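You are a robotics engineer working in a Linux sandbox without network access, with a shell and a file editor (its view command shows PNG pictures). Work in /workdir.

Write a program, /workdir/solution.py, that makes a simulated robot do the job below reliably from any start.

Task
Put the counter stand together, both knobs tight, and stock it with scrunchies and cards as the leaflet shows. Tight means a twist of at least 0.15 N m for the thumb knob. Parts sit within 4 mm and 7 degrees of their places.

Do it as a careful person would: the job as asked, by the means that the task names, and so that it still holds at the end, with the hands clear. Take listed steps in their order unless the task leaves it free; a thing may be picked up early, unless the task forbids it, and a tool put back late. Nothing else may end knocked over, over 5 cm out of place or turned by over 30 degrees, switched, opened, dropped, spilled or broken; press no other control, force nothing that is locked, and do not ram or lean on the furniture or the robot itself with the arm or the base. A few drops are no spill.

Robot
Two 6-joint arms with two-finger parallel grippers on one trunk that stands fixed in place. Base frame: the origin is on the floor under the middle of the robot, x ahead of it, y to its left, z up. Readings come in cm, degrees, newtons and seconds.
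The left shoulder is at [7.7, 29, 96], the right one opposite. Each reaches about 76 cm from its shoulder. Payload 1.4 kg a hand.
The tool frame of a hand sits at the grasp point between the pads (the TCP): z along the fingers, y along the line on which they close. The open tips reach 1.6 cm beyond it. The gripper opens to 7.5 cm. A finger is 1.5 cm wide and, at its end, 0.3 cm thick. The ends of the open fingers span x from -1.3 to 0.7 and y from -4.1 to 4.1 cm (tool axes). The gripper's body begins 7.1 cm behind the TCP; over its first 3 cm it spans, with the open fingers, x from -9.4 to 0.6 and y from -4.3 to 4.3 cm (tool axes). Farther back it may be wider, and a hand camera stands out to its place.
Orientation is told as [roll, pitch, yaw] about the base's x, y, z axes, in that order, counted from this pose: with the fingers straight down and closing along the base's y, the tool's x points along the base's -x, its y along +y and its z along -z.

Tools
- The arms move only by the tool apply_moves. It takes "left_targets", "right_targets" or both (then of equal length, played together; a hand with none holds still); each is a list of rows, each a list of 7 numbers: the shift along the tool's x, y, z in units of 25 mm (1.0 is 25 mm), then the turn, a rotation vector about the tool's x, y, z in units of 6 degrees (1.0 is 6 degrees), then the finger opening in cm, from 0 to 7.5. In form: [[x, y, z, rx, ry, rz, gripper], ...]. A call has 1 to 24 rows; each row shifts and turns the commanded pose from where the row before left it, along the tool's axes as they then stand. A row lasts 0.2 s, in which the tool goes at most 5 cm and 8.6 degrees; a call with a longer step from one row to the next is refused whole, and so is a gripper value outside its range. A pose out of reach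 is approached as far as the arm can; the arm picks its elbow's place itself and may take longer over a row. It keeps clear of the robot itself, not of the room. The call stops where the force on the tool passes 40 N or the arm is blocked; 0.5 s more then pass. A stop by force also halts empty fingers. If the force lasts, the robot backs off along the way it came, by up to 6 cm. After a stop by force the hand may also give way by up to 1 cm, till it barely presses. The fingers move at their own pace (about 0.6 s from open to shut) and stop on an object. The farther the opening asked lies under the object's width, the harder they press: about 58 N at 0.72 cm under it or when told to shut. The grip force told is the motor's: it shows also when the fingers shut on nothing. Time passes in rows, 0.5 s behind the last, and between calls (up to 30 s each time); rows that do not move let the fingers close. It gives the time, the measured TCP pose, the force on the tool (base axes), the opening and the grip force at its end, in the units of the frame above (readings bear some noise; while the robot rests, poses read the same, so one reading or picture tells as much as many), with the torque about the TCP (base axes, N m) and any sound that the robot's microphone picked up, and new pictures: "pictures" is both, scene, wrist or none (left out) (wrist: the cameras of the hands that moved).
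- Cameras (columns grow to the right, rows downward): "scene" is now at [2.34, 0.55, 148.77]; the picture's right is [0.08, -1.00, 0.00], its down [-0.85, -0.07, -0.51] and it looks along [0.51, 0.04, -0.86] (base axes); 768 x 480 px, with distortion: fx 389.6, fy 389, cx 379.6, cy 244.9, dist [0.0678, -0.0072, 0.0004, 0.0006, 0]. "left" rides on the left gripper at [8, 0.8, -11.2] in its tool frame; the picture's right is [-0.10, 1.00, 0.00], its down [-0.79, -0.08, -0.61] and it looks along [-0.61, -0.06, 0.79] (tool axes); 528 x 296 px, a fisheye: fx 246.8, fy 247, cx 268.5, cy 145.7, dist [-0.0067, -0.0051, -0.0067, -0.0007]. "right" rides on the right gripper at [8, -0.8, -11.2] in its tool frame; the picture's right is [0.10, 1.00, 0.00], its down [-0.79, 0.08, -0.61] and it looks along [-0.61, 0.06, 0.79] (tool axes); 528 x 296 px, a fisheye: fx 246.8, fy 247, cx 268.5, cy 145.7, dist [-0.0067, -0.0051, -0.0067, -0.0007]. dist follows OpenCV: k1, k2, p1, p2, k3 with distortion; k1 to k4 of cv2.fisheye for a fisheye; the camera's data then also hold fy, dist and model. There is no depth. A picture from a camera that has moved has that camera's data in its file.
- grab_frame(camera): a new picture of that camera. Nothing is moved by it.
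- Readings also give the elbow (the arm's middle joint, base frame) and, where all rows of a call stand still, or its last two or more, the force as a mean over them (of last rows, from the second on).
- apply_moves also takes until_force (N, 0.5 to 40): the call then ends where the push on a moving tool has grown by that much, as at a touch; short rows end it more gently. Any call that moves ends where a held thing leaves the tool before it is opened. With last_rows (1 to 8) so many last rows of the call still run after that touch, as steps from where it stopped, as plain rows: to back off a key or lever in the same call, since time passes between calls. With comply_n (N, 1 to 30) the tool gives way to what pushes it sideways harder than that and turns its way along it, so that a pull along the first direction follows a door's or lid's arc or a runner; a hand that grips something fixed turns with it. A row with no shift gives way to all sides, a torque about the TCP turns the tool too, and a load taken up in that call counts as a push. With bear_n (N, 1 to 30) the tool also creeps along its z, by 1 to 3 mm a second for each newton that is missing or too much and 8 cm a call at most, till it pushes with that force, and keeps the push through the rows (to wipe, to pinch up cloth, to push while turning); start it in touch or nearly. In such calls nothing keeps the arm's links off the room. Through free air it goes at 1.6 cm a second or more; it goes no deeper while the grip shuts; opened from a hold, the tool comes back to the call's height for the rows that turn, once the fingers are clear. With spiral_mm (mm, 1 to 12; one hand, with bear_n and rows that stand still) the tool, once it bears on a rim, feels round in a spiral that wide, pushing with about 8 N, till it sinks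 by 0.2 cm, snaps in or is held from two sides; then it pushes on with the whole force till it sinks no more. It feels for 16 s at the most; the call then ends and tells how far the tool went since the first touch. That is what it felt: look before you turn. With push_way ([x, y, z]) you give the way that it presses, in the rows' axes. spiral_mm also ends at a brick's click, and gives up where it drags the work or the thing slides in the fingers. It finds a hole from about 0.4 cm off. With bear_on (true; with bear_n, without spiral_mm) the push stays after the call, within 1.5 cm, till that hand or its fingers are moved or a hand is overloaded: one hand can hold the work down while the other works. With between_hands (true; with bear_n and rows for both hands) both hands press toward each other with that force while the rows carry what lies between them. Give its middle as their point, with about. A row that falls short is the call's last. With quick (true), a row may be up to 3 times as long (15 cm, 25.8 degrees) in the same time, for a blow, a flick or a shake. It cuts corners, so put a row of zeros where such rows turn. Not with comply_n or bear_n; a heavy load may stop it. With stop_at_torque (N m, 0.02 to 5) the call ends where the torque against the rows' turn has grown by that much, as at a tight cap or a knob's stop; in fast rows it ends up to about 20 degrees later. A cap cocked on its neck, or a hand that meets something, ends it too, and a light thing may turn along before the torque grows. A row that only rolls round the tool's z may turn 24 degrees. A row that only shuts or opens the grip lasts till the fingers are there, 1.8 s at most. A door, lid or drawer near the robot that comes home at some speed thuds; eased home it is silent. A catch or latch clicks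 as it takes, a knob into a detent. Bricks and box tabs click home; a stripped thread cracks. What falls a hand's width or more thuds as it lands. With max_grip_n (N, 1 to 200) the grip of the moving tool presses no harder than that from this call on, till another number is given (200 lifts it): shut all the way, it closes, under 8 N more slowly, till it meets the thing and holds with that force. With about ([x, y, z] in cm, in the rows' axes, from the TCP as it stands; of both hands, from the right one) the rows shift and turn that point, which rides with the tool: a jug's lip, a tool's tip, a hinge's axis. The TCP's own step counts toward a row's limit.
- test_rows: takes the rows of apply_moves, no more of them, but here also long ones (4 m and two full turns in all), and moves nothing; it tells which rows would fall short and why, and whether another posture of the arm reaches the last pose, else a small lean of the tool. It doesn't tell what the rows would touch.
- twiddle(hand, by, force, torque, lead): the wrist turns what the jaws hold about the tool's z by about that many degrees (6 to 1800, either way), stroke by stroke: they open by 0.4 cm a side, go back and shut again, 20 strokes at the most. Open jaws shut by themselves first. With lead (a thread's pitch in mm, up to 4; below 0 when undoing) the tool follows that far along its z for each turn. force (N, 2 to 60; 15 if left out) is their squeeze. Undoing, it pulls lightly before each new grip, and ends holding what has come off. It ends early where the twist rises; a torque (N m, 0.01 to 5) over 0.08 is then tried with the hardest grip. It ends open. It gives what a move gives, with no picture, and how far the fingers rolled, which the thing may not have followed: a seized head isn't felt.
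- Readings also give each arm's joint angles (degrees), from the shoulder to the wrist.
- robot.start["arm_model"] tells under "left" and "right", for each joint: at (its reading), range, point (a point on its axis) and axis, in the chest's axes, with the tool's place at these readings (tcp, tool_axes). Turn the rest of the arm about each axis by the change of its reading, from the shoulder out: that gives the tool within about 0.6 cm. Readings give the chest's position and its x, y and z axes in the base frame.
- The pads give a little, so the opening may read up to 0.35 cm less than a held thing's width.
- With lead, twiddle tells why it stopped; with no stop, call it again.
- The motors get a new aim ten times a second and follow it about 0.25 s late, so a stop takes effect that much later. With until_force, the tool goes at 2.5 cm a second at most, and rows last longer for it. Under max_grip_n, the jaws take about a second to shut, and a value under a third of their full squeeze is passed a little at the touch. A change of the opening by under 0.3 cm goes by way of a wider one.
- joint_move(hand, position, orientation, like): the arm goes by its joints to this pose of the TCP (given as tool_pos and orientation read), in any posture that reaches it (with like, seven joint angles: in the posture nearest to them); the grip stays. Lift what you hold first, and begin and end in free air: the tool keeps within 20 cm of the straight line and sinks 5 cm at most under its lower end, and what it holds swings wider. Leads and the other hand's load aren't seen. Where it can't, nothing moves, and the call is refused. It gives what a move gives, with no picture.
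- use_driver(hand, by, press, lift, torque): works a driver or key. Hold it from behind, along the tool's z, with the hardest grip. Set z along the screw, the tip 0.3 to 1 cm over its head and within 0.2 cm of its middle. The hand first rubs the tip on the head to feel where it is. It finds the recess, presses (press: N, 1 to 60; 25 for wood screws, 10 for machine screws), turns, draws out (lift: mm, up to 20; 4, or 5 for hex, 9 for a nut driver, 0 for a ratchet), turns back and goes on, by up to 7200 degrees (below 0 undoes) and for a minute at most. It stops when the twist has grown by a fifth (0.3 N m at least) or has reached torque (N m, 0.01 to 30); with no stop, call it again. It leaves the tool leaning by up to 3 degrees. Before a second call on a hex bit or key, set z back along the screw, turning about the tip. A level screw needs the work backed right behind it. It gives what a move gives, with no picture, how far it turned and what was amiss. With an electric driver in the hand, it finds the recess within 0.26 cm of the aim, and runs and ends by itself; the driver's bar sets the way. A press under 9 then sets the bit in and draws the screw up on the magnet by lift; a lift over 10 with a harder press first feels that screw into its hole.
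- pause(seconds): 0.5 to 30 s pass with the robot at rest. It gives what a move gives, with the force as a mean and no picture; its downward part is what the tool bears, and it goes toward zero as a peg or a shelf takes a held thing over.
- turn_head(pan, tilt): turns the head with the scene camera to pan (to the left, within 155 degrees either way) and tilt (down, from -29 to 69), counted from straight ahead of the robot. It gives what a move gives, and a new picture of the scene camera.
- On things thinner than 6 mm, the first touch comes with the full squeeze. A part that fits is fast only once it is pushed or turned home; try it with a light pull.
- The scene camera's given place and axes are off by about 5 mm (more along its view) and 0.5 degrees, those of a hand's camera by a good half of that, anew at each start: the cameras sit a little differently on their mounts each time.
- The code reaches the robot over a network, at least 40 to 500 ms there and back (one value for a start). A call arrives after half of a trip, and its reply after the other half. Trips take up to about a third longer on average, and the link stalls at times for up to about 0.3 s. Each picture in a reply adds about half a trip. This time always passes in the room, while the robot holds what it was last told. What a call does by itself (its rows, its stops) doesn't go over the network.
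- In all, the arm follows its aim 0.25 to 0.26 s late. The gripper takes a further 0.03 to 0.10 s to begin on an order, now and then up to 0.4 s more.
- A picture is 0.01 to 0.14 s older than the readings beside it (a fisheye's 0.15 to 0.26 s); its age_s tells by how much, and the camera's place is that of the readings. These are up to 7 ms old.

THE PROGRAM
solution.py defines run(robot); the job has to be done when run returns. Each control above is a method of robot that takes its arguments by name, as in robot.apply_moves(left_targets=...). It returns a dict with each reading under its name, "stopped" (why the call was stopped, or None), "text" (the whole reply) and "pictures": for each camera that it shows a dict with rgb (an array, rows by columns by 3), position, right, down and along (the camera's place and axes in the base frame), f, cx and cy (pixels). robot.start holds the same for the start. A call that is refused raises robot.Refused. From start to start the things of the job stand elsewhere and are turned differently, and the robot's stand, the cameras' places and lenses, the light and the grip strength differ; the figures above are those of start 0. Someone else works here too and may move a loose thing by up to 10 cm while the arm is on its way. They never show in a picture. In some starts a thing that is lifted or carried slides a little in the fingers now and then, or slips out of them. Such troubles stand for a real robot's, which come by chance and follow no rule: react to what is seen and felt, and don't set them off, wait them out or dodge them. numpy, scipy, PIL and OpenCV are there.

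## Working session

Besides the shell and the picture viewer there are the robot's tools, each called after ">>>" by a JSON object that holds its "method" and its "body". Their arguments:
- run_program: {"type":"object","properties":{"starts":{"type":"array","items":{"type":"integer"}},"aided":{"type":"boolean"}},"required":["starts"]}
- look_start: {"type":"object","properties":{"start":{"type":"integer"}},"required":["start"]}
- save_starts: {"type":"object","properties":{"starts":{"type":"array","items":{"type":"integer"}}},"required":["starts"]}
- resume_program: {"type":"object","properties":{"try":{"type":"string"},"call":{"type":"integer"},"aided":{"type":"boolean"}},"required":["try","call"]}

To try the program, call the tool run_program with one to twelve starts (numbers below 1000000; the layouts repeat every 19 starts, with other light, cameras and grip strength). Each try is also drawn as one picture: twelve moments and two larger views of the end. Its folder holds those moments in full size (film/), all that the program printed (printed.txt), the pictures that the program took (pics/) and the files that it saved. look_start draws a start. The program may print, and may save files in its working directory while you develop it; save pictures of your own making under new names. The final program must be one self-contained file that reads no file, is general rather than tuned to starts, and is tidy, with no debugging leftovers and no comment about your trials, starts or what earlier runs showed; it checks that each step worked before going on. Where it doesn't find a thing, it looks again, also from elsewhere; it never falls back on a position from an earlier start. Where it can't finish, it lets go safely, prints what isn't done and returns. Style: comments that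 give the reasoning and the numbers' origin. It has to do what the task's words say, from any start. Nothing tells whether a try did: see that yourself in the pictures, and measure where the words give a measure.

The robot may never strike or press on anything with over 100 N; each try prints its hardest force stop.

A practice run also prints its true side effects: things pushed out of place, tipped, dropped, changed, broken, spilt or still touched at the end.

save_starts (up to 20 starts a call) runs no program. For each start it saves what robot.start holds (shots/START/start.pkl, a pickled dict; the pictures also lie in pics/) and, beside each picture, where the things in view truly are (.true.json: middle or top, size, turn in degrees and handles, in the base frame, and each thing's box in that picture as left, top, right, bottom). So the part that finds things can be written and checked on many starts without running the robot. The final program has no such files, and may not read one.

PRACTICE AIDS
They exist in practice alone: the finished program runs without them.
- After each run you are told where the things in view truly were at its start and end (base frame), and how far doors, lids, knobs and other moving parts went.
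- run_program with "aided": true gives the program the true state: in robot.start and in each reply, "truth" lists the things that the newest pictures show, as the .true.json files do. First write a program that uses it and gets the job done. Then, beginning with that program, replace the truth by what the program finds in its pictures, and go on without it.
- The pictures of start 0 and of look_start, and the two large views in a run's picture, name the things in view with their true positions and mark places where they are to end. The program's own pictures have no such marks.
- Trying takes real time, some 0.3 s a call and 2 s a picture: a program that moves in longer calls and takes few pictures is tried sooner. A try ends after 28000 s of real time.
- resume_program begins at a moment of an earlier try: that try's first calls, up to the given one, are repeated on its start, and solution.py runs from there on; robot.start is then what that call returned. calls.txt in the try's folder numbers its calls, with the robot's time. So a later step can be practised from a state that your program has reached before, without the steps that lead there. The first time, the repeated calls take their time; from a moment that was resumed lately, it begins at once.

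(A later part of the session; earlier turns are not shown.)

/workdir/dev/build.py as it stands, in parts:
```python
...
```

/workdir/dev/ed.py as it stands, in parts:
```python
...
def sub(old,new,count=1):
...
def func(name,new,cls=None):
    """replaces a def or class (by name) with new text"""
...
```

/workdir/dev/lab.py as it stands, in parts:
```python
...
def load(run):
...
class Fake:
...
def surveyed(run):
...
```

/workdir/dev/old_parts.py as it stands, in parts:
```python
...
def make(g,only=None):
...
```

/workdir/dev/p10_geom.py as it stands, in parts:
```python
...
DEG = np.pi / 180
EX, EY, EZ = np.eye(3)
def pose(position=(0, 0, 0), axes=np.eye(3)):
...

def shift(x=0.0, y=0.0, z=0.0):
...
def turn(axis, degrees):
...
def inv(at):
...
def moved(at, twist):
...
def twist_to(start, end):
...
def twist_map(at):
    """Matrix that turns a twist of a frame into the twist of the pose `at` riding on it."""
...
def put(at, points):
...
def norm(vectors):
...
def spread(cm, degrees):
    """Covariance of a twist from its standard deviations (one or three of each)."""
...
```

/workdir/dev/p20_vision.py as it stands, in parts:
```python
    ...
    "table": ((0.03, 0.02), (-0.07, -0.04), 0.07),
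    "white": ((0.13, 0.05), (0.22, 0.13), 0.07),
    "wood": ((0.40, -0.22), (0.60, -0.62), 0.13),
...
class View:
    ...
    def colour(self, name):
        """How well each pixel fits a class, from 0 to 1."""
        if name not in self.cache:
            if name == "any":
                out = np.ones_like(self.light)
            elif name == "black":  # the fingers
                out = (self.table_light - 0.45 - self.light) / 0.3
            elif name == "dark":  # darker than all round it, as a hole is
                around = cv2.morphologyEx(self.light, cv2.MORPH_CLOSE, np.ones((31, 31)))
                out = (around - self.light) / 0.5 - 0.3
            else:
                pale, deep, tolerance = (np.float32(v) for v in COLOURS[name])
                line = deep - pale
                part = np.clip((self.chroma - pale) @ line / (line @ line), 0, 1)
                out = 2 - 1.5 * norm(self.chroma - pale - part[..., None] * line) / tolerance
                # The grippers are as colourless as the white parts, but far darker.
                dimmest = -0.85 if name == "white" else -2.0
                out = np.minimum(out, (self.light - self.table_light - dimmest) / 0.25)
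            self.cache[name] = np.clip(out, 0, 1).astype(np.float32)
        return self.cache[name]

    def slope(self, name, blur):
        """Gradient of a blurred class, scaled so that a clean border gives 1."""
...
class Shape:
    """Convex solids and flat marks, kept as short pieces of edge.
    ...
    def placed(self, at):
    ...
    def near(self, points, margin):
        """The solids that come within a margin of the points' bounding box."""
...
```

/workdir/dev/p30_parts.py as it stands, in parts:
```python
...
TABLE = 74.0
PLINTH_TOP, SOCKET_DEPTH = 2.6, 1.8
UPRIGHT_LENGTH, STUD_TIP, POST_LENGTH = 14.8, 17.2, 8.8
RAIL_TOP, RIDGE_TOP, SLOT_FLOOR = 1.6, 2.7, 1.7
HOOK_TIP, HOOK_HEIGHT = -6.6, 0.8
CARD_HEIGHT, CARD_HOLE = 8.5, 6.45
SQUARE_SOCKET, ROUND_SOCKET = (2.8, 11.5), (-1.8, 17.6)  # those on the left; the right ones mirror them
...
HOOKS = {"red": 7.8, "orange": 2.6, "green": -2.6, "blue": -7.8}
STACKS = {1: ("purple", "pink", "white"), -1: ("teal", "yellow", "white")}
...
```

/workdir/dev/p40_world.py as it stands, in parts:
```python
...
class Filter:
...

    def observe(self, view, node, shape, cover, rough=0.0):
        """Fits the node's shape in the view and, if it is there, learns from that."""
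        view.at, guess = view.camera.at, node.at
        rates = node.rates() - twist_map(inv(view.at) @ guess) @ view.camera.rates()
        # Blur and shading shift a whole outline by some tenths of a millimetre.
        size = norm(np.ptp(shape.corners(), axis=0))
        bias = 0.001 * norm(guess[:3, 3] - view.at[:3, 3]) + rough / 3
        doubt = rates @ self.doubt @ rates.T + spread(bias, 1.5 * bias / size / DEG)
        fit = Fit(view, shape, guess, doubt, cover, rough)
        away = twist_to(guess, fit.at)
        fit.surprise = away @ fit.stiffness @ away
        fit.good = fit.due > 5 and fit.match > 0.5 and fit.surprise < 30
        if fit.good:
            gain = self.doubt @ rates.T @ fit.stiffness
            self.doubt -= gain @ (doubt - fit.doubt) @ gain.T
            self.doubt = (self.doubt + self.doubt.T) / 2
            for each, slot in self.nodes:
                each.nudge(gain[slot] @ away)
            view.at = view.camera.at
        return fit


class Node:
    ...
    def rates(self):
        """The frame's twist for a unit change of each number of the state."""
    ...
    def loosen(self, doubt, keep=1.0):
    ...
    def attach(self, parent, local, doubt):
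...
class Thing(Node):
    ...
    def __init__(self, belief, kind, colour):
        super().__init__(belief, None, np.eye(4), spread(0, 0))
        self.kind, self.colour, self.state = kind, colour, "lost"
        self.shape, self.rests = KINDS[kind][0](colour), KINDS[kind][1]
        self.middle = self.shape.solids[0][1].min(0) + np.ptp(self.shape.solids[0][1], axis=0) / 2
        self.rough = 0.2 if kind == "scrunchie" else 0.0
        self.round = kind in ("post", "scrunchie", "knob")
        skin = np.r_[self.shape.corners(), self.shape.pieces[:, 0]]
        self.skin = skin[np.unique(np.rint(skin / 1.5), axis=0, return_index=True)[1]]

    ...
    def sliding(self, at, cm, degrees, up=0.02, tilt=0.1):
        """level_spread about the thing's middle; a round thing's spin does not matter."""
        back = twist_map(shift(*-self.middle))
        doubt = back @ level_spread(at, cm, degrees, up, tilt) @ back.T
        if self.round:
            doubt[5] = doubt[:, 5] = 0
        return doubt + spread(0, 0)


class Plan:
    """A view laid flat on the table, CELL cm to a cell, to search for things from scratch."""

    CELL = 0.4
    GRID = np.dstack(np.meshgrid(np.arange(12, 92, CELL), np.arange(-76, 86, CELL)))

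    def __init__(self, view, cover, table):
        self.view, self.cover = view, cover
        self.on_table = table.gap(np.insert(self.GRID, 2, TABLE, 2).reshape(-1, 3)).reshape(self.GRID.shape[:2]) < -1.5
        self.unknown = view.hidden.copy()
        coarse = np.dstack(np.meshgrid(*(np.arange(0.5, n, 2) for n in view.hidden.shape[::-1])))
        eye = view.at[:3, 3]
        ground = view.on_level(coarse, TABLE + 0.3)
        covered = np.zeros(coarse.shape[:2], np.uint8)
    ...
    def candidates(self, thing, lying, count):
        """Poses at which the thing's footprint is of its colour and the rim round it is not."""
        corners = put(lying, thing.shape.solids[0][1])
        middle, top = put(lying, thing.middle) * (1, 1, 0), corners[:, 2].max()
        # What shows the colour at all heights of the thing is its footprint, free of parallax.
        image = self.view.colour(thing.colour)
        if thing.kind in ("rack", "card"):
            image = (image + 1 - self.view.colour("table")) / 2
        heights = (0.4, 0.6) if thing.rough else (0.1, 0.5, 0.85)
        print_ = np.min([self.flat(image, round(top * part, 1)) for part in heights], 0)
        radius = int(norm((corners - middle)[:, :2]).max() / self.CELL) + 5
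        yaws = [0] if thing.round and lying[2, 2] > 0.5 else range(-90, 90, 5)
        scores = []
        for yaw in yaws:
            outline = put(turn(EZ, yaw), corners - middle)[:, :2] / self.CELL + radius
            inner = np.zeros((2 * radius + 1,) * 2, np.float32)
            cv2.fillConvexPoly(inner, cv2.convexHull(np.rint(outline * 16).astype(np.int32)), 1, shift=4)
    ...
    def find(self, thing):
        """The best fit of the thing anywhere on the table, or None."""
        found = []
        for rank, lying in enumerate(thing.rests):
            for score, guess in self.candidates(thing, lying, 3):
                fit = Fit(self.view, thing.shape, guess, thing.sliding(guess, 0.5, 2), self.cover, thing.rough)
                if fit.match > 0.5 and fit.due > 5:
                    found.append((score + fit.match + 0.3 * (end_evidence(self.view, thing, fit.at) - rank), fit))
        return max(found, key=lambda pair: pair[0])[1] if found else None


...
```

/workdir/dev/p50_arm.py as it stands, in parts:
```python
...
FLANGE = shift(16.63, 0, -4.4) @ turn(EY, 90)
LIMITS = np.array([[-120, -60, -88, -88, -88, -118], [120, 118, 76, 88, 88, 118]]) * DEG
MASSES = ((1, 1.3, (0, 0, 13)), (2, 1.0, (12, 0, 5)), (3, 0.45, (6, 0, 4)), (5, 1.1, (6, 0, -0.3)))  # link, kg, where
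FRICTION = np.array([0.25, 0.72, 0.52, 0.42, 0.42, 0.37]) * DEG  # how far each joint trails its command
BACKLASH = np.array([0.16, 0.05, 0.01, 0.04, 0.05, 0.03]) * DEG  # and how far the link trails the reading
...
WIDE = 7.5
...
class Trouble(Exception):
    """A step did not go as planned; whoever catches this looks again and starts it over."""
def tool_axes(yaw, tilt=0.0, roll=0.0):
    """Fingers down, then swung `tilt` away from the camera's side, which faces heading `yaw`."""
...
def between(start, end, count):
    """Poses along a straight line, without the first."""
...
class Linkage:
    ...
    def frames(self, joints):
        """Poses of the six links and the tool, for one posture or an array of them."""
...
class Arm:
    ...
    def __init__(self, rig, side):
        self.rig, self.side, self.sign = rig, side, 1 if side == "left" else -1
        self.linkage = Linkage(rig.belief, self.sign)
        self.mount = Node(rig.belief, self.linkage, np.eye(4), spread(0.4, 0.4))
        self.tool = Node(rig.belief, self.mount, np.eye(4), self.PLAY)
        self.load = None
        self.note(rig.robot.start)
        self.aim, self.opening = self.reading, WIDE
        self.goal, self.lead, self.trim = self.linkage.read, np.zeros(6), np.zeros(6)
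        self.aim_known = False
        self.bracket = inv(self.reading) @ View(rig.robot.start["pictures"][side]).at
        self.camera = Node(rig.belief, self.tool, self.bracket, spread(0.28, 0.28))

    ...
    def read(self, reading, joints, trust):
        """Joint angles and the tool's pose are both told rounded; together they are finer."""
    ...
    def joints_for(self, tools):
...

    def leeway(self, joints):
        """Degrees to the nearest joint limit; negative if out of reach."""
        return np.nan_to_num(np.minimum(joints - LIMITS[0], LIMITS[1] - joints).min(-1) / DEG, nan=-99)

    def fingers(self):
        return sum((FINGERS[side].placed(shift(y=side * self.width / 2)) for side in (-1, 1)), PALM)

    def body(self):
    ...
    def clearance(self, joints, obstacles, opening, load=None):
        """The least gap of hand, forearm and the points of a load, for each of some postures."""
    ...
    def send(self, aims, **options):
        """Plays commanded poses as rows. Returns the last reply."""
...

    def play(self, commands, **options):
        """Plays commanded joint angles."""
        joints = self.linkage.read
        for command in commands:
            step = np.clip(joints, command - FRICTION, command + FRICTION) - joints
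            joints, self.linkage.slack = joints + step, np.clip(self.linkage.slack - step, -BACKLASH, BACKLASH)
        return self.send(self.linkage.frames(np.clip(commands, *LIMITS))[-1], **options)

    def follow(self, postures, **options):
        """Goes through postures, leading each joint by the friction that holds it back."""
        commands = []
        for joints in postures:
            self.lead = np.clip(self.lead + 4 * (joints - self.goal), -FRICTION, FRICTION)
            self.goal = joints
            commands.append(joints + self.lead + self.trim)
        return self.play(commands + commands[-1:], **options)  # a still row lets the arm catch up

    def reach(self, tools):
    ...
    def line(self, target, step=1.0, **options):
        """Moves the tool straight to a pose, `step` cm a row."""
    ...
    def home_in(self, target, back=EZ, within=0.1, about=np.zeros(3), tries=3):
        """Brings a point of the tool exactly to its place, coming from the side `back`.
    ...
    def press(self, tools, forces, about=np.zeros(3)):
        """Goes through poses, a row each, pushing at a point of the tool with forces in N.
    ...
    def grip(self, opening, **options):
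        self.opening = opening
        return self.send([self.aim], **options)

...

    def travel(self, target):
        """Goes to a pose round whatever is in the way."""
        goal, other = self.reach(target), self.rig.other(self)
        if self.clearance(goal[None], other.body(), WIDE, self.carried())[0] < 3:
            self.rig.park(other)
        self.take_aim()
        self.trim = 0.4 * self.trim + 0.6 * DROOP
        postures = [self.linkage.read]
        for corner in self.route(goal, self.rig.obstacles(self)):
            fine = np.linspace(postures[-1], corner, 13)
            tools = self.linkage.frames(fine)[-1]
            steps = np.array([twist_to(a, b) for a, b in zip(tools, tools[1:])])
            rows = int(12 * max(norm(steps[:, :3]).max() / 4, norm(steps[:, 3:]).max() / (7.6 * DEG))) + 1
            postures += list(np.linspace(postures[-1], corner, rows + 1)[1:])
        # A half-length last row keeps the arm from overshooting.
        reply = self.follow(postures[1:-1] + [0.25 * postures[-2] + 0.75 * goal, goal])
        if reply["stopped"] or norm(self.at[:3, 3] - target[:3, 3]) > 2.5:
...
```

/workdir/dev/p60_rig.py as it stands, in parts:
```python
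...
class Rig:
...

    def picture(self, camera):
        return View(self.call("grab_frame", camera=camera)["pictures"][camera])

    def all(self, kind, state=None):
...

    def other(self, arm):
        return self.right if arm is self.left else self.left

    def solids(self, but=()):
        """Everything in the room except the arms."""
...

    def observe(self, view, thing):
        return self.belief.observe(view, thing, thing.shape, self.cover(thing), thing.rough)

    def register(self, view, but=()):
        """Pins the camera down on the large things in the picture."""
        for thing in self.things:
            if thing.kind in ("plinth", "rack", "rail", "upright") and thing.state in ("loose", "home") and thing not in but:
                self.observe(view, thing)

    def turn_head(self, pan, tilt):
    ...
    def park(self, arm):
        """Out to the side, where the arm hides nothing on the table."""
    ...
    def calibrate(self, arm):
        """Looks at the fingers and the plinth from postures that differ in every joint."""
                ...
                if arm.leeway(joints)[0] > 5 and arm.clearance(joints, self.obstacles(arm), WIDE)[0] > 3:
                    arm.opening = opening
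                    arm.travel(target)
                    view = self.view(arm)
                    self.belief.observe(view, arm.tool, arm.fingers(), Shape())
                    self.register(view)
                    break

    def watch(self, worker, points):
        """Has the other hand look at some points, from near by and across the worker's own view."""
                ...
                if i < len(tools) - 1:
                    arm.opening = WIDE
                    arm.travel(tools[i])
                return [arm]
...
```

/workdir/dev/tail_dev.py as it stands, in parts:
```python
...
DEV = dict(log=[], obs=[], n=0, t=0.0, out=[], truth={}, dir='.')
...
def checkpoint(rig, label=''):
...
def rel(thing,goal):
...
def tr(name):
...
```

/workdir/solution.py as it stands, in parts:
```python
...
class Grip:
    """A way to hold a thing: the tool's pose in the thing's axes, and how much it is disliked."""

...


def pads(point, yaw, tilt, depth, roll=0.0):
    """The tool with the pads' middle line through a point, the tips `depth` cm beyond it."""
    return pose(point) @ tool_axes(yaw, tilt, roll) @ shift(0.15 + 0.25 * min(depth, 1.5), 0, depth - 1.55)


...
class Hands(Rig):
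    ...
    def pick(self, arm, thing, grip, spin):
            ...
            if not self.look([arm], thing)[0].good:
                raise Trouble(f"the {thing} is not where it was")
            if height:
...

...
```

View /tmp/s.png

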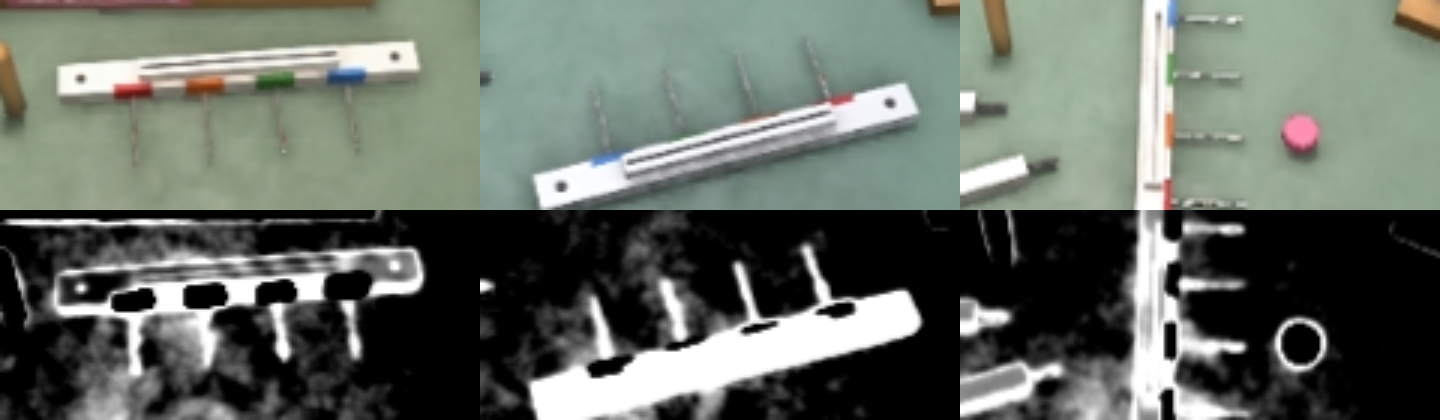

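```bash
cd /workdir/dev; python3 - <<'EOF'
from ed import *
sub('"white": ((0.13, 0.05), (0.22, 0.13), 0.07)','"white": ((0.15, 0.07), (0.22, 0.13), 0.07)')
sub('''                out = np.minimum(out, (self.light - self.table_light - dimmest) / 0.25)
''','''                out = np.minimum(out, (self.light - self.table_light - dimmest) / 0.25)
                if name == "white":  # burnt-out white has lost the picture's colour cast
                    glare = (self.light - min(self.table_light + 0.15, np.log(200))) / 0.15
                    out = np.maximum(out, np.minimum(glare, 3 - norm(self.chroma - deep) / 0.06))
''')
sub('heights = (0.4, 0.6) if thing.rough else (0.1, 0.5, 0.85)','heights = (0.4, 0.6) if thing.rough else (0.6, 1.0) if thing.colour == "white" else (0.1, 0.5, 0.85)')
sub('thing.sliding(guess, 0.5, 2)','thing.sliding(guess, 0.6, 2)')
EOF
export OMP_NUM_THREADS=1; sed -i 's/r.table.corners().*ravel(),//' t_survey.py; python3 t_survey.py '013_*' '006_*' '005_start1' 2>&1 | sed 's/ sc10//g' | cut -c1-220 | tail -20
```

```text
013_start14 4.7 [] pl9 ra9 he10 ca7 ca8 ca8 ca7 ra8 up10 up10 kn10 kn9 po9 po10
013_start15 4.5 [] pl9 ra10 he10 ca8 ca7 ca7 ca7 ra8 up10 up10 kn9 kn8 po10 po10
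013_start16 4.7 [] pl9 ra9 he10 ca8 ca8 ca8 ca8 ra8 up10 up10 kn10 kn8 po9 po10
013_start17 5.0 [] pl9 ra10 he9 ca7 ca8 ca8 ca7 ra8 up10 up10 kn7 kn6 po10 po8
006_start10 4.5 [] pl10 ra9 he9 ca7 ca8 ca8 ca8 ra9 up10 up10 kn7 kn8 po10 po10
006_start12 4.5 [] pl9 ra8 he9 ca6 ca7 ca7 ca6 ra8 up10 up10 kn8 kn7 po10 po10
006_start9 4.3 [] pl9 ra9 he10 ca7 ca7 ca8 ca7 ra8 up10 up10 kn10 kn7 po10 po10
005_start1 4.9 [] pl9 ra10 he10 ca8 ca7 ca7 ca8 ra8 up10 up10 kn8 kn8 po10 po10
013_start0 4.9 [] pl10 ra10 he9 ca7 ca8 ca8 ca7 ra8 up10 up9 kn8 kn8 po10 po9
013_start12 4.6 [] pl9 ra8 he9 ca6 ca8 ca7 ca6 ra8 up10 up10 kn8 kn6 po10 po10
013_start7 5.1 [] pl9 ra10 he10 ca7 ca8 ca8 ca7 ra8 up10 up10 kn9 kn8 po10 po10
006_start0 4.9 [] pl10 ra10 he10 ca7 ca8 ca8 ca7 ra8 up10 up9 kn8 kn8 po10 po9
006_start3 4.7 [] pl9 ra8 he10 ca7 ca8 ca8 ca7 ra8 up10 up10 kn9 kn9 po10 po9
006_start6 4.4 [] pl9 ra10 he9 ca7 ca8 ca8 ca7 ra8 up10 up10 kn9 kn9 po10 po9
```

```bash
cd /workdir/dev; python3 - <<'EOF'
from ed import *
func('send','''
    def rows(self, aims):
        """Rows for apply_moves that lead through commanded poses."""
        rows = []
        for aim in aims:
            twist = twist_to(self.aim, aim)
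            count = int(max(norm(twist[:3]) / 4.8, norm(twist[3:]) / (8.3 * DEG))) + 1
            for step in between(self.aim, aim, count):
                twist, self.aim = twist_to(self.aim, step), step
                rows.append([*(twist[:3] / 2.5).round(5).tolist(), *(twist[3:] / (6 * DEG)).round(5).tolist(),
                             float(self.opening)])
        return rows

    def lose_aim(self):
        """The robot has moved its command itself; the reading is the best guess of it."""
        self.aim, self.aim_known = self.reading, False
        self.goal, self.lead = self.linkage.read, np.zeros(6)

    def steps(self, commands):
        """Rows for commanded joint angles."""
        joints = self.linkage.read
        for command in commands:
            step = np.clip(joints, command - FRICTION, command + FRICTION) - joints
            joints, self.linkage.slack = joints + step, np.clip(self.linkage.slack - step, -BACKLASH, BACKLASH)
        return self.rows(self.linkage.frames(np.clip(commands, *LIMITS))[-1])

    def leading(self, postures):
        """Commands for postures, each joint led by the friction that holds it back."""
        commands = []
        for joints in postures:
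            self.lead = np.clip(self.lead + 4 * (joints - self.goal), -FRICTION, FRICTION)
            self.goal = joints
            commands.append(joints + self.lead + self.trim)
        return commands + commands[-1:]  # a still row lets the arm catch up
''')
func('play','''
    def play(self, commands, **options):
        return self.rig.move({self: self.steps(commands)}, **options)
''')
func('follow','''
    def follow(self, postures, **options):
        return self.play(self.leading(postures), **options)
''')
sub('return self.send([self.aim], **options)','return self.rig.move({self: self.rows([self.aim])}, **options)')
sub('''        self.load = None
''','''        self.load, self.hold = None, None
''')
sub('''    def picture(self, camera):''','''    def move(self, rows, **options):
        """Plays rows for one arm or both. Returns the last reply."""
        for first in range(0, max(map(len, rows.values())), 24):
            reply = self.call("apply_moves", **{arm.side + "_targets": rows[arm][first:first + 24] for arm in rows},
                              **options)
            if reply["stopped"] or "out of reach" in reply["text"]:
                for arm in rows:
                    arm.lose_aim()
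                break
        for arm in rows:
            if arm.load and arm.width < 0.5 * arm.hold.width - 0.2:
                thing, arm.load, arm.load.state = arm.load, None, "lost"
                raise Trouble(f"the {thing} slipped out")
        return reply

    def picture(self, camera):''')
sub('''                thing, arm.load, arm.load.state = arm.load, None, "lost"
                raise Trouble(f"the {thing} slipped out")''','''                raise self.lose(arm.load, "slipped out")''')
sub('''    def other(self, arm):''','''    def lose(self, thing, why):
        """Marks a thing as lost. Returns the trouble to raise."""
        thing.state = "lost"
        thing.attach(None, thing.at, spread(0, 0))
        for arm in self.arms:
            arm.load = None if arm.load is thing else arm.load
        return Trouble(f"the {thing} {why}")

    def other(self, arm):''')
sub('''    def observe(self, view, node, shape, cover, rough=0.0):
        """Fits the node's shape in the view and, if it is there, learns from that."""''','''    def observe(self, view, node, shape, cover, rough=0.0, jolt=0.0):
        """Fits the node's shape in the view and, if it is there, learns from that.

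        `jolt` is the covariance of a move that the node may have made unnoticed.
        """''')
sub('doubt = rates @ self.doubt @ rates.T + spread','doubt = rates @ self.doubt @ rates.T + jolt + spread')
sub('''        if fit.good:
            gain''','''        if fit.good:
            node.loosen(jolt)
            gain''')
func('observe','''
    def observe(self, view, thing):
        """Fits a thing where it should be or, failing that, where a push or a slip would put it."""
        cover = self.cover(thing)
        fit = self.belief.observe(view, thing, thing.shape, cover, thing.rough)
        if fit.due > 5 and not fit.good:
            fit = self.belief.observe(view, thing, thing.shape, cover, thing.rough, thing.jolt(0.7, 6))
        return fit
''','Rig')
sub('''        return doubt + spread(0, 0)


class Plan''','''        return doubt + spread(0, 0)

    def jolt(self, cm, degrees):
        """Covariance of a move that the thing is free to make."""
        if self.state == "held":  # it slides and swings in the plane of the pads
            doubt = twist_map(self.local) @ spread((cm, 0.02, cm), (0.3, degrees, 0.3)) @ twist_map(self.local).T
        elif self.parent:
            doubt = spread(cm / 2, degrees)
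        else:
            return self.sliding(self.at, cm, degrees)
        if self.round:
            doubt[5] = doubt[:, 5] = 0
        return doubt + spread(0, 0)


class Plan''')
sub('''                    self.register(view)
                    break''','''                    # At first the camera may be 40 px off; only all things together cannot be mistaken.
                    everything = sum((thing.shape.placed(inv(self.plinth.at) @ thing.at)
                                      for thing in self.things if thing.state == "loose"), Shape())
                    self.belief.observe(view, self.plinth, everything, arm.body(), 0.15)
                    self.register(view)
                    break''')
EOF
cat > p70_hands.py <<'EOF'
# ---------------------------------------------------------------- taking and putting

class Grip:
    """A way to hold a thing: the tool's pose in the thing's axes, and how much it is disliked."""

    def __init__(self, at, width, opening, cost=0.0, force=200):
        self.at, self.width, self.opening, self.cost, self.force = at, width, opening, cost, force


def pads(point, yaw, tilt, depth, roll=0.0):
    """The tool with the pads' middle line through a point, the tips `depth` cm beyond it."""
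    return pose(point) @ tool_axes(yaw, tilt, roll) @ shift(0.15 + 0.25 * min(depth, 1.5), 0, depth - 1.55)


GRIPS = {
    "post": [Grip(pads((0, 0, 7.3), 0, tilt, 1.3), 1.6, 4.0, abs(tilt - 10) / 60) for tilt in range(-30, 76, 15)]
    + [Grip(pads((0, 0, 7.3), 0, tilt, 0.5), 1.6, 3.6, 1.5) for tilt in (60, 70, 80, 90)],
    "upright": [Grip(pads((0, 0, height), 0, tilt, 0.5), 1.55, 3.6, abs(tilt - 80) / 20 + abs(height - 10) / 3)
                for tilt in (52, 60, 67, 75, 82, 90, 100, 110) for height in (7, 8.5, 10, 11.5, 13)],
    "scrunchie": [Grip(pads((0, 0, 0.7), 0, tilt, 0.25), 5.3, WIDE, abs(tilt - 20) / 40, 15)
                  for tilt in (-15, 0, 10, 20, 28, 35, 40)],
    "knob": [Grip(pads((0, 0, 1.4), 0, tilt, 1.0 - tilt / 60), 2.4, 4.4, tilt / 4, 30) for tilt in (0, 15, 30, 40)],
    "rail": [Grip(pads((0, y, 1.3), yaw, tilt, 0.85), 2.4, 4.2, abs(y) / 4 + abs(tilt) / 40)
             for y in (-5.2, 0, 5.2) for yaw in (-90, 90) for tilt in (-15, 0, 15, 30)],
}
SPINS = {"post": 24, "upright": 4, "scrunchie": 24, "knob": 24}


class Hands(Rig):
    def spins(self, thing):
        """The turns about its own axis that leave a thing as it was."""
        count = SPINS.get(thing.kind, 1)
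        return np.array([turn(EZ, 360 * i / count) for i in range(count)])

    def costs(self, arm, thing, at, grips, back=3 * EZ):
        """How awkward each grip (rows) is at each spin (columns) of a thing's pose; inf if impossible."""
        tools = np.array([at @ self.spins(thing) @ grip.at for grip in grips])
        joints = arm.joints_for(np.array([tools, pose(back) @ tools]))
        leeway, gap = arm.leeway(joints).min(0), np.zeros(tools.shape[:2])
        obstacles = self.solids([thing]).near(at[None, :3, 3], 45)
        for opening in {grip.opening for grip in grips}:
            able = (leeway > 2) & np.array([[grip.opening == opening] for grip in grips])
            if able.any():
                gap[able] = arm.clearance(joints[0][able], obstacles, opening)
        awkward = 6 / np.maximum(leeway, 1) + 0.25 / np.maximum(gap, 0.01) + 0.3 * abs(joints[0, ..., 4:]).sum(-1)
        return np.where(gap > 0.1, awkward + [[grip.cost / 2] for grip in grips], np.inf)

    def ways(self, thing, at, back=3 * EZ):
        """The least cost of holding a thing at a pose, for each arm (rows) and grip (columns)."""
        return np.array([self.costs(arm, thing, at, GRIPS[thing.kind], back).min(1) for arm in self.arms])

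    def best_spin(self, arm, at, back=3 * EZ):
        """The cost and the spin at which an arm best brings its load, as it holds it, to a pose."""
        grip = Grip(inv(arm.load.local), arm.hold.width, min(arm.hold.width + 1.2, WIDE))
        costs = self.costs(arm, arm.load, at, [grip], back)[0]
        return costs.min(), self.spins(arm.load)[costs.argmin()]

    def look(self, arms, *things):
        """Pictures from some hands (None is the head). Tells whether the last thing was seen."""
        seen = False
        for arm in arms:
            view = self.view(arm)
            self.register(view, things)
            seen |= [self.observe(view, thing) for thing in things][-1].good
        return seen

    def close_in(self, arm, thing, at, opening, back=EZ):
        """Brings the open fingers round a thing, to the pose `at` in its axes."""
        arm.travel(pose(4 * back) @ thing.at @ at, opening)
        for _ in range(3):
            before = thing.centre
            if not self.look([arm], thing):
                raise self.lose(thing, "is not where it was")
            if norm((pose(2 * back) @ thing.at @ at - arm.at)[:3, 3]) < 0.4 and norm(thing.centre - before) < 0.3:
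                break
            arm.line(pose(3 * back) @ thing.at @ at)
            arm.home_in(pose(2 * back) @ thing.at @ at, back, within=0.15)
        arm.line(thing.at @ at, 0.6)

    def pick(self, thing, onward):
        """Picks a thing up, in the way that is best together with the costs of its onward way."""
        costs = self.ways(thing, thing.at, 4 * EZ) + onward
        arm, grip = np.unravel_index(costs.argmin(), costs.shape)
        arm, grip = self.arms[arm], GRIPS[thing.kind][grip]
        spin = self.spins(thing)[self.costs(arm, thing, thing.at, [grip], 4 * EZ).argmin()]
        self.close_in(arm, thing, spin @ grip.at, grip.opening)
        # The pads centre and square the thing; what is off in their own plane stays off.
        off = twist_to(thing.at @ spin @ grip.at, arm.at) * (1, 0, 1, 0, 1, 0)
        arm.grip(0, max_grip_n=grip.force)
        if abs(arm.width - grip.width) > 0.4 + 3 * thing.rough:
            arm.grip(grip.opening)
            arm.line(shift(z=4) @ arm.at)
            raise self.lose(thing, "was missed by the fingers")
        thing.local, thing.state, arm.load, arm.hold = inv(moved(grip.at, off)), "held", thing, grip
        thing.attach(arm.tool, thing.local, thing.jolt(0.1, 1.5) + spread(0.03, 0.5))
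        arm.line(shift(z=3) @ arm.at)
        return arm

    def release(self, arm, base=None, back=3 * EZ):
        """Lets go of the load, on a part of the stand or on the table, and draws the hand back."""
        thing, arm.load = arm.load, None
        thing.state = "home" if base else "loose"
        thing.attach(base, inv(base.at) @ thing.at if base else thing.at, spread(0.15, 1.5))
        arm.grip(min(arm.width + 1.2, WIDE))
        arm.line(pose(back) @ arm.at)

    def spots(self, thing, keep_out):
        """Poses on the table where a thing has room all round, those nearest to both arms first."""
        grid = np.array(list(itertools.product(range(24, 70, 2), range(-60, 61, 2), [TABLE + 0.5])))
        obstacles, found = self.solids([thing]) + keep_out, []
        for lying in thing.rests[:1]:
            lying = shift(*-put(lying, thing.middle)[:2]) @ lying
            for yaw in [0] if thing.round else range(-180, 180, 30):
                outline = put(turn(EZ, yaw) @ lying, thing.skin) * (1, 1, 0)
                points = (grid[:, None] + outline).reshape(-1, 3)
                room = np.minimum(obstacles.gap(points), 1.5 - self.table.gap(points)).reshape(len(grid), -1).min(1)
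                rank = norm(grid[:, :2] - (40, 0)) - 5 * np.minimum(room, 5) + abs(yaw) / 10
                for _ in range(40 if thing.round else 5):
                    best = np.where(room > 2.5, rank, np.inf).argmin()
                    if room[best] > 2.5:
                        found.append((rank[best], shift(*grid[best, :2], TABLE) @ turn(EZ, yaw) @ lying))
                        room[norm(grid - grid[best]) < 6] = 0
        return [at for _, at in sorted(found, key=lambda pair: pair[0])]

    def put_down(self, arm, spots):
        """Sets the load down at the first of some spots that the arm reaches."""
        thing = arm.load
        for at in spots:
            cost, spin = self.best_spin(arm, shift(z=0.3) @ at)
            if cost < np.inf:
                arm.travel(shift(z=3) @ at @ spin @ inv(thing.local))
                thing.loosen(thing.jolt(0.2, 3))
                self.look([arm], thing)
                arm.line(at @ spin @ inv(thing.local), 0.5)
                self.release(arm)
                at = shift(*(thing.centre - put(at, thing.middle))[:2]) @ at
                thing.attach(None, at, thing.sliding(at, 0.3, 2))
                return
        raise Trouble(f"no room to put the {thing} down")

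    def set_aside(self, thing, onward=0.0, keep_out=Shape()):
        """Moves a thing to a free spot from which it can go on its way."""
        here, spots, options = self.ways(thing, thing.at, 4 * EZ), self.spots(thing, keep_out), []
        for i, at in enumerate(spots):
            there = self.ways(thing, at, 4 * EZ)
            if (here + there).min() < np.inf:
                options.append(((here + there).min() + min((there + onward).min(), 50) + 0.3 * len(options), i, there))
            if sum(option[0] < 50 for option in options) > 5:
                break
        if not options:
            raise Trouble(f"the {thing} cannot be moved")
        _, i, there = min(options)
        self.put_down(self.pick(thing, there), spots[i:] + spots)

    def fetch(self, things, goal, back):
        """Brings one of some things to `back` short of a goal. Returns the arm and the spin there."""
        for arm in self.arms:
            if arm.load and (arm.load not in things or self.best_spin(arm, goal, back)[0] == np.inf):
                self.put_down(arm, self.spots(arm.load, Shape()))
        for _ in range(4):
            for arm in self.arms:
                if arm.load:
                    spin = self.best_spin(arm, goal, back)[1]
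                    arm.travel(pose(back) @ goal @ spin @ inv(arm.load.local))
                    return arm, spin
            onward = self.ways(things[0], goal, back)
            costs = [(self.ways(thing, thing.at, 4 * EZ) + onward).min() for thing in things]
            if min(costs) < np.inf:
                self.pick(things[np.argmin(costs)], onward)
            elif onward.min() < np.inf:
                self.set_aside(min(things, key=lambda thing: self.ways(thing, thing.at).min()), onward)
        raise Trouble(f"no way to bring the {things[0]} to its place")
EOF
python3 - <<'EOF'
from ed import *
sub('''    def travel(self, target):
        """Goes to a pose round whatever is in the way."""
''','''    def travel(self, target, opening=None):
        """Goes to a pose round whatever is in the way."""
        self.opening = self.opening if opening is None else opening
''')
sub('''                    arm.opening = opening
                    arm.travel(target)''','''                    arm.travel(target, opening)''')
sub('''                    arm.opening = WIDE
                    arm.travel(tools[i])''','''                    arm.travel(tools[i], WIDE)''')
EOF
cat > p80_job.py <<'EOF'
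# ---------------------------------------------------------------- the job

class Place:
    """Where a part belongs: a pose on another part."""

    def __init__(self, name, kind, colour, base, local):
        self.name, self.kind, self.colour, self.base, self.local = name, kind, colour, base, local
        self.thing = None

    @property
    def at(self):
        return self.base.at @ self.local

    @property
    def filled(self):
        return self.thing is not None and self.thing.state == "home"


class Job(Hands):
    def __init__(self, robot):
        super().__init__(robot)
        self.rail, = self.all("rail")
        sides, floor = {1: "left", -1: "right"}, PLINTH_TOP - SOCKET_DEPTH

        def pair(kind, colours, base, socket, height):
            return [Place(f"{sides[side]} {colour} {kind}", kind, colour, base, shift(socket[0], side * socket[1], height))
                    for side, colour in zip(sides, colours)]

        # in the order of the leaflet
        self.places = pair("post", ["wood"] * 2, self.plinth, ROUND_SOCKET, floor)
        self.places += pair("upright", ["white"] * 2, self.plinth, SQUARE_SOCKET, floor)
        for layer, colours in enumerate(zip(STACKS[1], STACKS[-1])):
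            self.places += pair("scrunchie", colours, self.plinth, ROUND_SOCKET, PLINTH_TOP + 1.4 * layer)
        self.places.append(Place("rail", "rail", "white", self.plinth, shift(SQUARE_SOCKET[0], 0, floor + UPRIGHT_LENGTH)))
        self.places += pair("knob", ["pink"] * 2, self.rail, (0, SQUARE_SOCKET[1]), RAIL_TOP)
        self.places.append(Place("header", "header", "pink", self.rail, shift(z=SLOT_FLOOR)))
        self.places += [Place(f"{colour} card", "card", colour, self.rail, shift(-4, HOOKS[colour], HOOK_HEIGHT - CARD_HOLE))
                        for colour in ("orange", "green", "red", "blue")]

    def begin(self):
        for arm in self.arms:
            self.park(arm)
        self.survey(self.turn_head(0, 55))
        for arm in self.arms:
            self.calibrate(arm)
            self.park(arm)
        self.survey(self.view())

    def bring(self, place, back):
        """Fetches a part for a place. Returns the arm, the part, and its seat in the base's axes."""
        things = [thing for thing in self.all(place.kind) if thing.colour == place.colour and thing.state in ("loose", "held")]
        if not things:
            raise Trouble(f"no part found for the {place.name}")
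        arm, spin = self.fetch(things, place.at, back)
        place.thing = arm.load
        return arm, arm.load, place.local @ spin

    def plug(self, place):
        """Puts a post or an upright into its socket, which has only tenths of a millimetre to spare.

        The peg comes down leaning, so that its low edge dips into the socket from some
        millimetres off. It slides till that edge meets the wall, and is stood up from there.
        """
        arm, peg, seat = self.bring(place, (SOCKET_DEPTH + 1.5) * EZ)
        mouth, radius = seat @ shift(z=SOCKET_DEPTH), 0.8 if peg.round else 1.13
        lean = 16 if peg.round else 14

        def leaning(way, lean, inset, up, sway=0.0):
            return (self.plinth.at @ mouth @ turn(EZ, way) @ shift(radius - inset, 0, up) @ turn(EY, lean)
                    @ turn(EX, sway) @ shift(-radius) @ turn(EZ, -way) @ inv(peg.local))

        def ease(way):
            joints = arm.joints_for(np.array([leaning(way, lean, 0.5, up) for up in (-0.5, 2)]))
            leeway = arm.leeway(joints).min()
            return leeway if leeway < 0 else min(leeway / 10, arm.clearance(joints, self.solids([peg]), peg.middle[0] + 2).min())

        def depth():
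            return -(inv(self.plinth.at @ mouth) @ peg.at)[2, 3]

        way = max(range(45, 405, 30 if peg.round else 90), key=ease)
        along, across, _ = (self.plinth.at @ mouth @ turn(EZ, way))[:3, :3].T
        arm.line(leaning(way, lean, 0.5, 1.2))
        eyes = [arm] + self.watch(arm, put(self.plinth.at @ mouth, [(0, 0, 0.3), (0, 0, 2)]))
        for _ in range(4):
            peg.loosen(peg.jolt(0.2, 3))
            self.look(eyes, self.plinth, peg)
            arm.line(leaning(way, lean, 0.5, 0.8))
            self.look(eyes, self.plinth, peg)
            foot = peg.local[:3, 3]
            arm.home_in(leaning(way, lean, 0.5, 0.3), about=foot, within=0.12)
            arm.line(leaning(way, lean, 0.5, -0.5), 0.2)
            arm.press([leaning(way, lean, 0.5 * (1 - i / 7), -0.25) for i in range(8)],
                      [min(i / 2, 2) * along + shake * across - 3.5 * EZ
                       for i, shake in enumerate((0, 0, 1, -1, 1, -1, 0.5, 0))], foot)
            arm.press([leaning(way, lean - (lean + 2) * i / 11, 0, -0.3, 1.5 * np.sin(i * np.pi / 2)) for i in range(12)],
                      1.5 * along - 4.5 * EZ, foot)
            dbg('stood', depth())
            for force in (5, 7):
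                arm.press([leaning(60 * i, 2 * (i < 11), 0, -depth() - 0.5) for i in range(12)], -force * EZ, foot)
                dbg('wiggled', depth())
                if depth() > SOCKET_DEPTH - 0.2:
                    break
            arm.press([arm.at] * 3, 0 * EZ)
            self.plinth.loosen(self.plinth.jolt(0.2, 0.5))
            peg.loosen(peg.jolt(0.2, 2))
            self.look(eyes, self.plinth, peg)
            dbg('seen', depth(), rel(peg, self.plinth.at @ seat))
            if depth() > SOCKET_DEPTH - 0.5:
                hook('plugged', self, arm, peg, eyes, seat)
                self.release(arm, self.plinth, -3 * arm.at[:3, 2] + EZ)
                return self.look(eyes, self.plinth, peg)
            arm.line(shift(z=depth() + 1.2) @ arm.at, 0.6)
        raise Trouble(f"the {place.name} does not go in")
EOF
cat >> tail_dev.py <<'EOF'
def hook(name,*a):
    if 'on_'+name in globals(): globals()['on_'+name](*a)
EOF
cat > e7.py <<'EOF'
def on_plugged(rig,arm,peg,eyes,seat):
    if DEV.get(peg.kind): return
    DEV[peg.kind]=1; P=rig.plinth; T=P.at@seat@inv(peg.local); F=20 if peg.round else 8
    arm.press([T]*10,[-f*F*EZ for f in (.3,.6,.8,1,1,1,1,.6,.3,0)],peg.local[:3,3]); dbg('PUSHED',rel(peg,P.at@seat))
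    arm.line(shift(z=.9)@T,.2); peg.loosen(peg.jolt(.2,2)); rig.look(eyes,P,peg); dbg('PULLED',rel(peg,P.at@seat),tr(peg.kind),tr('plinth'))
    arm.line(T,.3); arm.press([T]*6,[-f*5*EZ for f in (.5,1,1,1,.3,0)],peg.local[:3,3])
def experiment(rig):
    rig.begin(); checkpoint(rig,'begun'); dbg('lost',[str(t) for t in rig.things if t.state=='lost'])
    for p in rig.places[:4]:
        try: ok=rig.plug(p); dbg('END',p.name,ok,(inv(p.at)@p.thing.at)[:3,2:].T.ravel(),tr(p.kind))
        except Trouble as e:
            dbg('TROUBLE',p.name,e)
            for a in rig.arms: rig.park(a)
            rig.survey(rig.view())
        checkpoint(rig,p.name)
EOF
cat > sim.py <<'EOF'
"""planning-only simulation: perfect arms, things are where believed"""
exec(open('/workdir/dev/lab.py').read())
import os,traceback
V=os.environ.get('V')
def dbg(*a):
    if V: print('   ',*a)
hook=lambda *a:0; rel=lambda *a:0; checkpoint=lambda *a:0
class Good: good=True; due=50; match=1
class Sim(Job):
    calls=0
    def call(s,name,**k):
        s.calls+=1
        for a in s.arms:
            if a.side+'_targets' in k:
                a.linkage.read=a.goal.copy(); a.reading=a.linkage.frames(a.goal)[-1]
                a.width=a.opening if a.opening>0 else (a.hold.width if a.load else getattr(a,'want',0))
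        return {'stopped':None,'text':''}
    def close_in(s,arm,thing,at,opening,*a):
        g=min(GRIPS[thing.kind],key=lambda g:abs(g.opening-opening)); arm.want=g.width; s.picks.append(thing.kind[:2]+arm.side[0].upper()); return Job.close_in(s,arm,thing,at,opening,*a)
    def view(s,arm=None): return None
    def observe(s,*a,**k): return Good
    def survey(s,*a,**k): pass
def world(st):
    W=pickle.load(open('/workdir/dev/layouts.pkl','rb'))[st]; f=Fake(); f.start=pickle.load(open(f'/workdir/shots/{st}/start.pkl','rb')); r=Sim(f); r.picks=[]
    r.table,r.room=Shape(solids=W['table']),Shape(solids=W['room'])
    for t,at in zip(r.things,W['things']):
        p=r.rack if t.kind in('card','header') else None
        t.attach(p,inv(p.at)@at if p else at,spread(.1,1)); t.state='loose'
    for a in r.arms: r.park(a)
    return r
def save_layouts(runs):
    fn='/workdir/dev/layouts.pkl'; W=pickle.load(open(fn,'rb')) if os.path.exists(fn) else {}
    for run in runs:
        r,v=surveyed(run); lost=[str(t) for t in r.things if t.state=='lost']
        if lost: print(run,lost)
        else: W[int(run.split('start')[1])%19]=dict(table=r.table.solids,room=r.room.solids,things=[t.at for t in r.things])
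    pickle.dump(W,open(fn,'wb'))
def each(f):
    from multiprocessing import Pool
    sts=[int(a) for a in sys.argv[1:]] or sorted(pickle.load(open('/workdir/dev/layouts.pkl','rb')))
    with Pool(2) as p:
        for st,o in zip(sts,p.imap(f,sts)): print(st,o)
EOF
cat > s1.py <<'EOF'
from sim import *
def f(st):
    r=world(st); t=time.time(); out=[]
    for p in r.places[:4]:
        try: r.plug(p)
        except Trouble as e: out.append(f'{p.name}: {e}')
    return round(time.time()-t),' '.join(r.picks),out
if __name__=='__main__': each(f)
EOF
export OMP_NUM_THREADS=1; python3 -c "
from sim import *
save_layouts(['013_start%d'%s for s in (0,7,12,14,15,16,17)]+['006_start%d'%s for s in (3,6,9,10)]+['005_start1'])"; python3 s1.py 2>&1 | tail -20
```

```text
0 (1, 'poR poL upL', ['left wood post: the left wood post does not go in', 'right wood post: the right wood post does not go in', 'left white upright: the left white upright does not go in', 'right white upright: the right white upright does not go in'])
1 (1, 'poL poR upL', ['left wood post: the left wood post does not go in', 'right wood post: the right wood post does not go in', 'left white upright: the left white upright does not go in', 'right white upright: the left arm does not reach'])
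3 (1, 'poL poR upL', ['left wood post: the left wood post does not go in', 'right wood post: the right wood post does not go in', 'left white upright: the left white upright does not go in', 'right white upright: the right white upright does not go in'])
6 (1, 'poL poR upL', ['left wood post: the left wood post does not go in', 'right wood post: the right wood post does not go in', 'left white upright: the left white upright does not go in', 'right white upright: the right white upright does not go in'])
7 (4, 'poL poR upL upL upR', ['left wood post: the left wood post does not go in', 'right wood post: the right wood post does not go in', 'left white upright: the left white upright does not go in', 'right white upright: the right white upright does not go in'])
9 (1, 'poL poR upL', ['left wood post: the left wood post does not go in', 'right wood post: the right wood post does not go in', 'left white upright: the left white upright does not go in', 'right white upright: the right white upright does not go in'])
10 (1, 'poR poL upL', ['left wood post: the left wood post does not go in', 'right wood post: the right wood post does not go in', 'left white upright: the left white upright does not go in', 'right white upright: the right white upright does not go in'])
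12 (1, 'poL poR upL', ['left wood post: the left wood post does not go in', 'right wood post: the right arm does not reach', 'left white upright: the left white upright does not go in', 'right white upright: the right white upright does not go in'])
14 (1, 'poL poR upL', ['left wood post: the left arm does not reach', 'right wood post: the right wood post does not go in', 'left white upright: the left white upright does not go in', 'right white upright: the right white upright does not go in'])
15 (1, 'poL poR upL', ['left wood post: the left wood post does not go in', 'right wood post: the right wood post does not go in', 'left white upright: the left white upright does not go in', 'right white upright: the right white upright does not go in'])
16 (4, 'poL poR upL upL upR', ['left wood post: the left arm does not reach', 'right wood post: the right wood post does not go in', 'left white upright: the left white upright does not go in', 'right white upright: the right white upright does not go in'])
17 (1, 'poL poR upL', ['left wood post: the left wood post does not go in', 'right wood post: the right wood post does not go in', 'left white upright: the left white upright does not go in', 'right white upright: the right white upright does not go in'])
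```

```bash
cd /workdir/dev; python3 - <<'EOF'
from ed import *
sub('[[-120, -60, -88,','[[-120, -60, -66,')
func('leeway','''
    def leeway(self, joints):
        """Degrees to the nearest joint limit; negative if out of reach. Straightening the elbow gains little."""
        room = np.minimum((joints - LIMITS[0]) * (1, 1, 0.2, 1, 1, 1) - (0, 0, 0.6 * DEG, 0, 0, 0), LIMITS[1] - joints)
        return np.nan_to_num(room.min(-1) / DEG, nan=-99)
''')
sub('for force in (5, 7):','for force in (5, 6, 7):')
sub('''np.array([leaning(way, lean, 0.5, up) for up in (-0.5, 2)])''','''np.array([leaning(way, lean, inset, up) for inset in (0, 0.5) for up in (-0.5, 2)])''')
sub('peg.middle[0] + 2','2')
EOF
export OMP_NUM_THREADS=1; python3 s1.py 2>&1 | tail -20; ./build.py dev e7.py
```

```text
0 (1, 'poR poL upL upL', [])
1 (1, 'poL poR upL upL', [])
3 (1, 'poL poR upL upL', [])
6 (1, 'poL poL upL upL', [])
7 (2, 'poL poR upL upL upR', [])
9 (1, 'poL poL upL upL', [])
10 (1, 'poR poL upL upL', [])
12 (1, 'poL poL upL upL', [])
14 (1, 'poL poR upL upL', [])
15 (1, 'poL poL upL upL', [])
16 (2, 'poL poR upL upL upR', [])
17 (1, 'poL poL upL upL', [])
1664 lines
```

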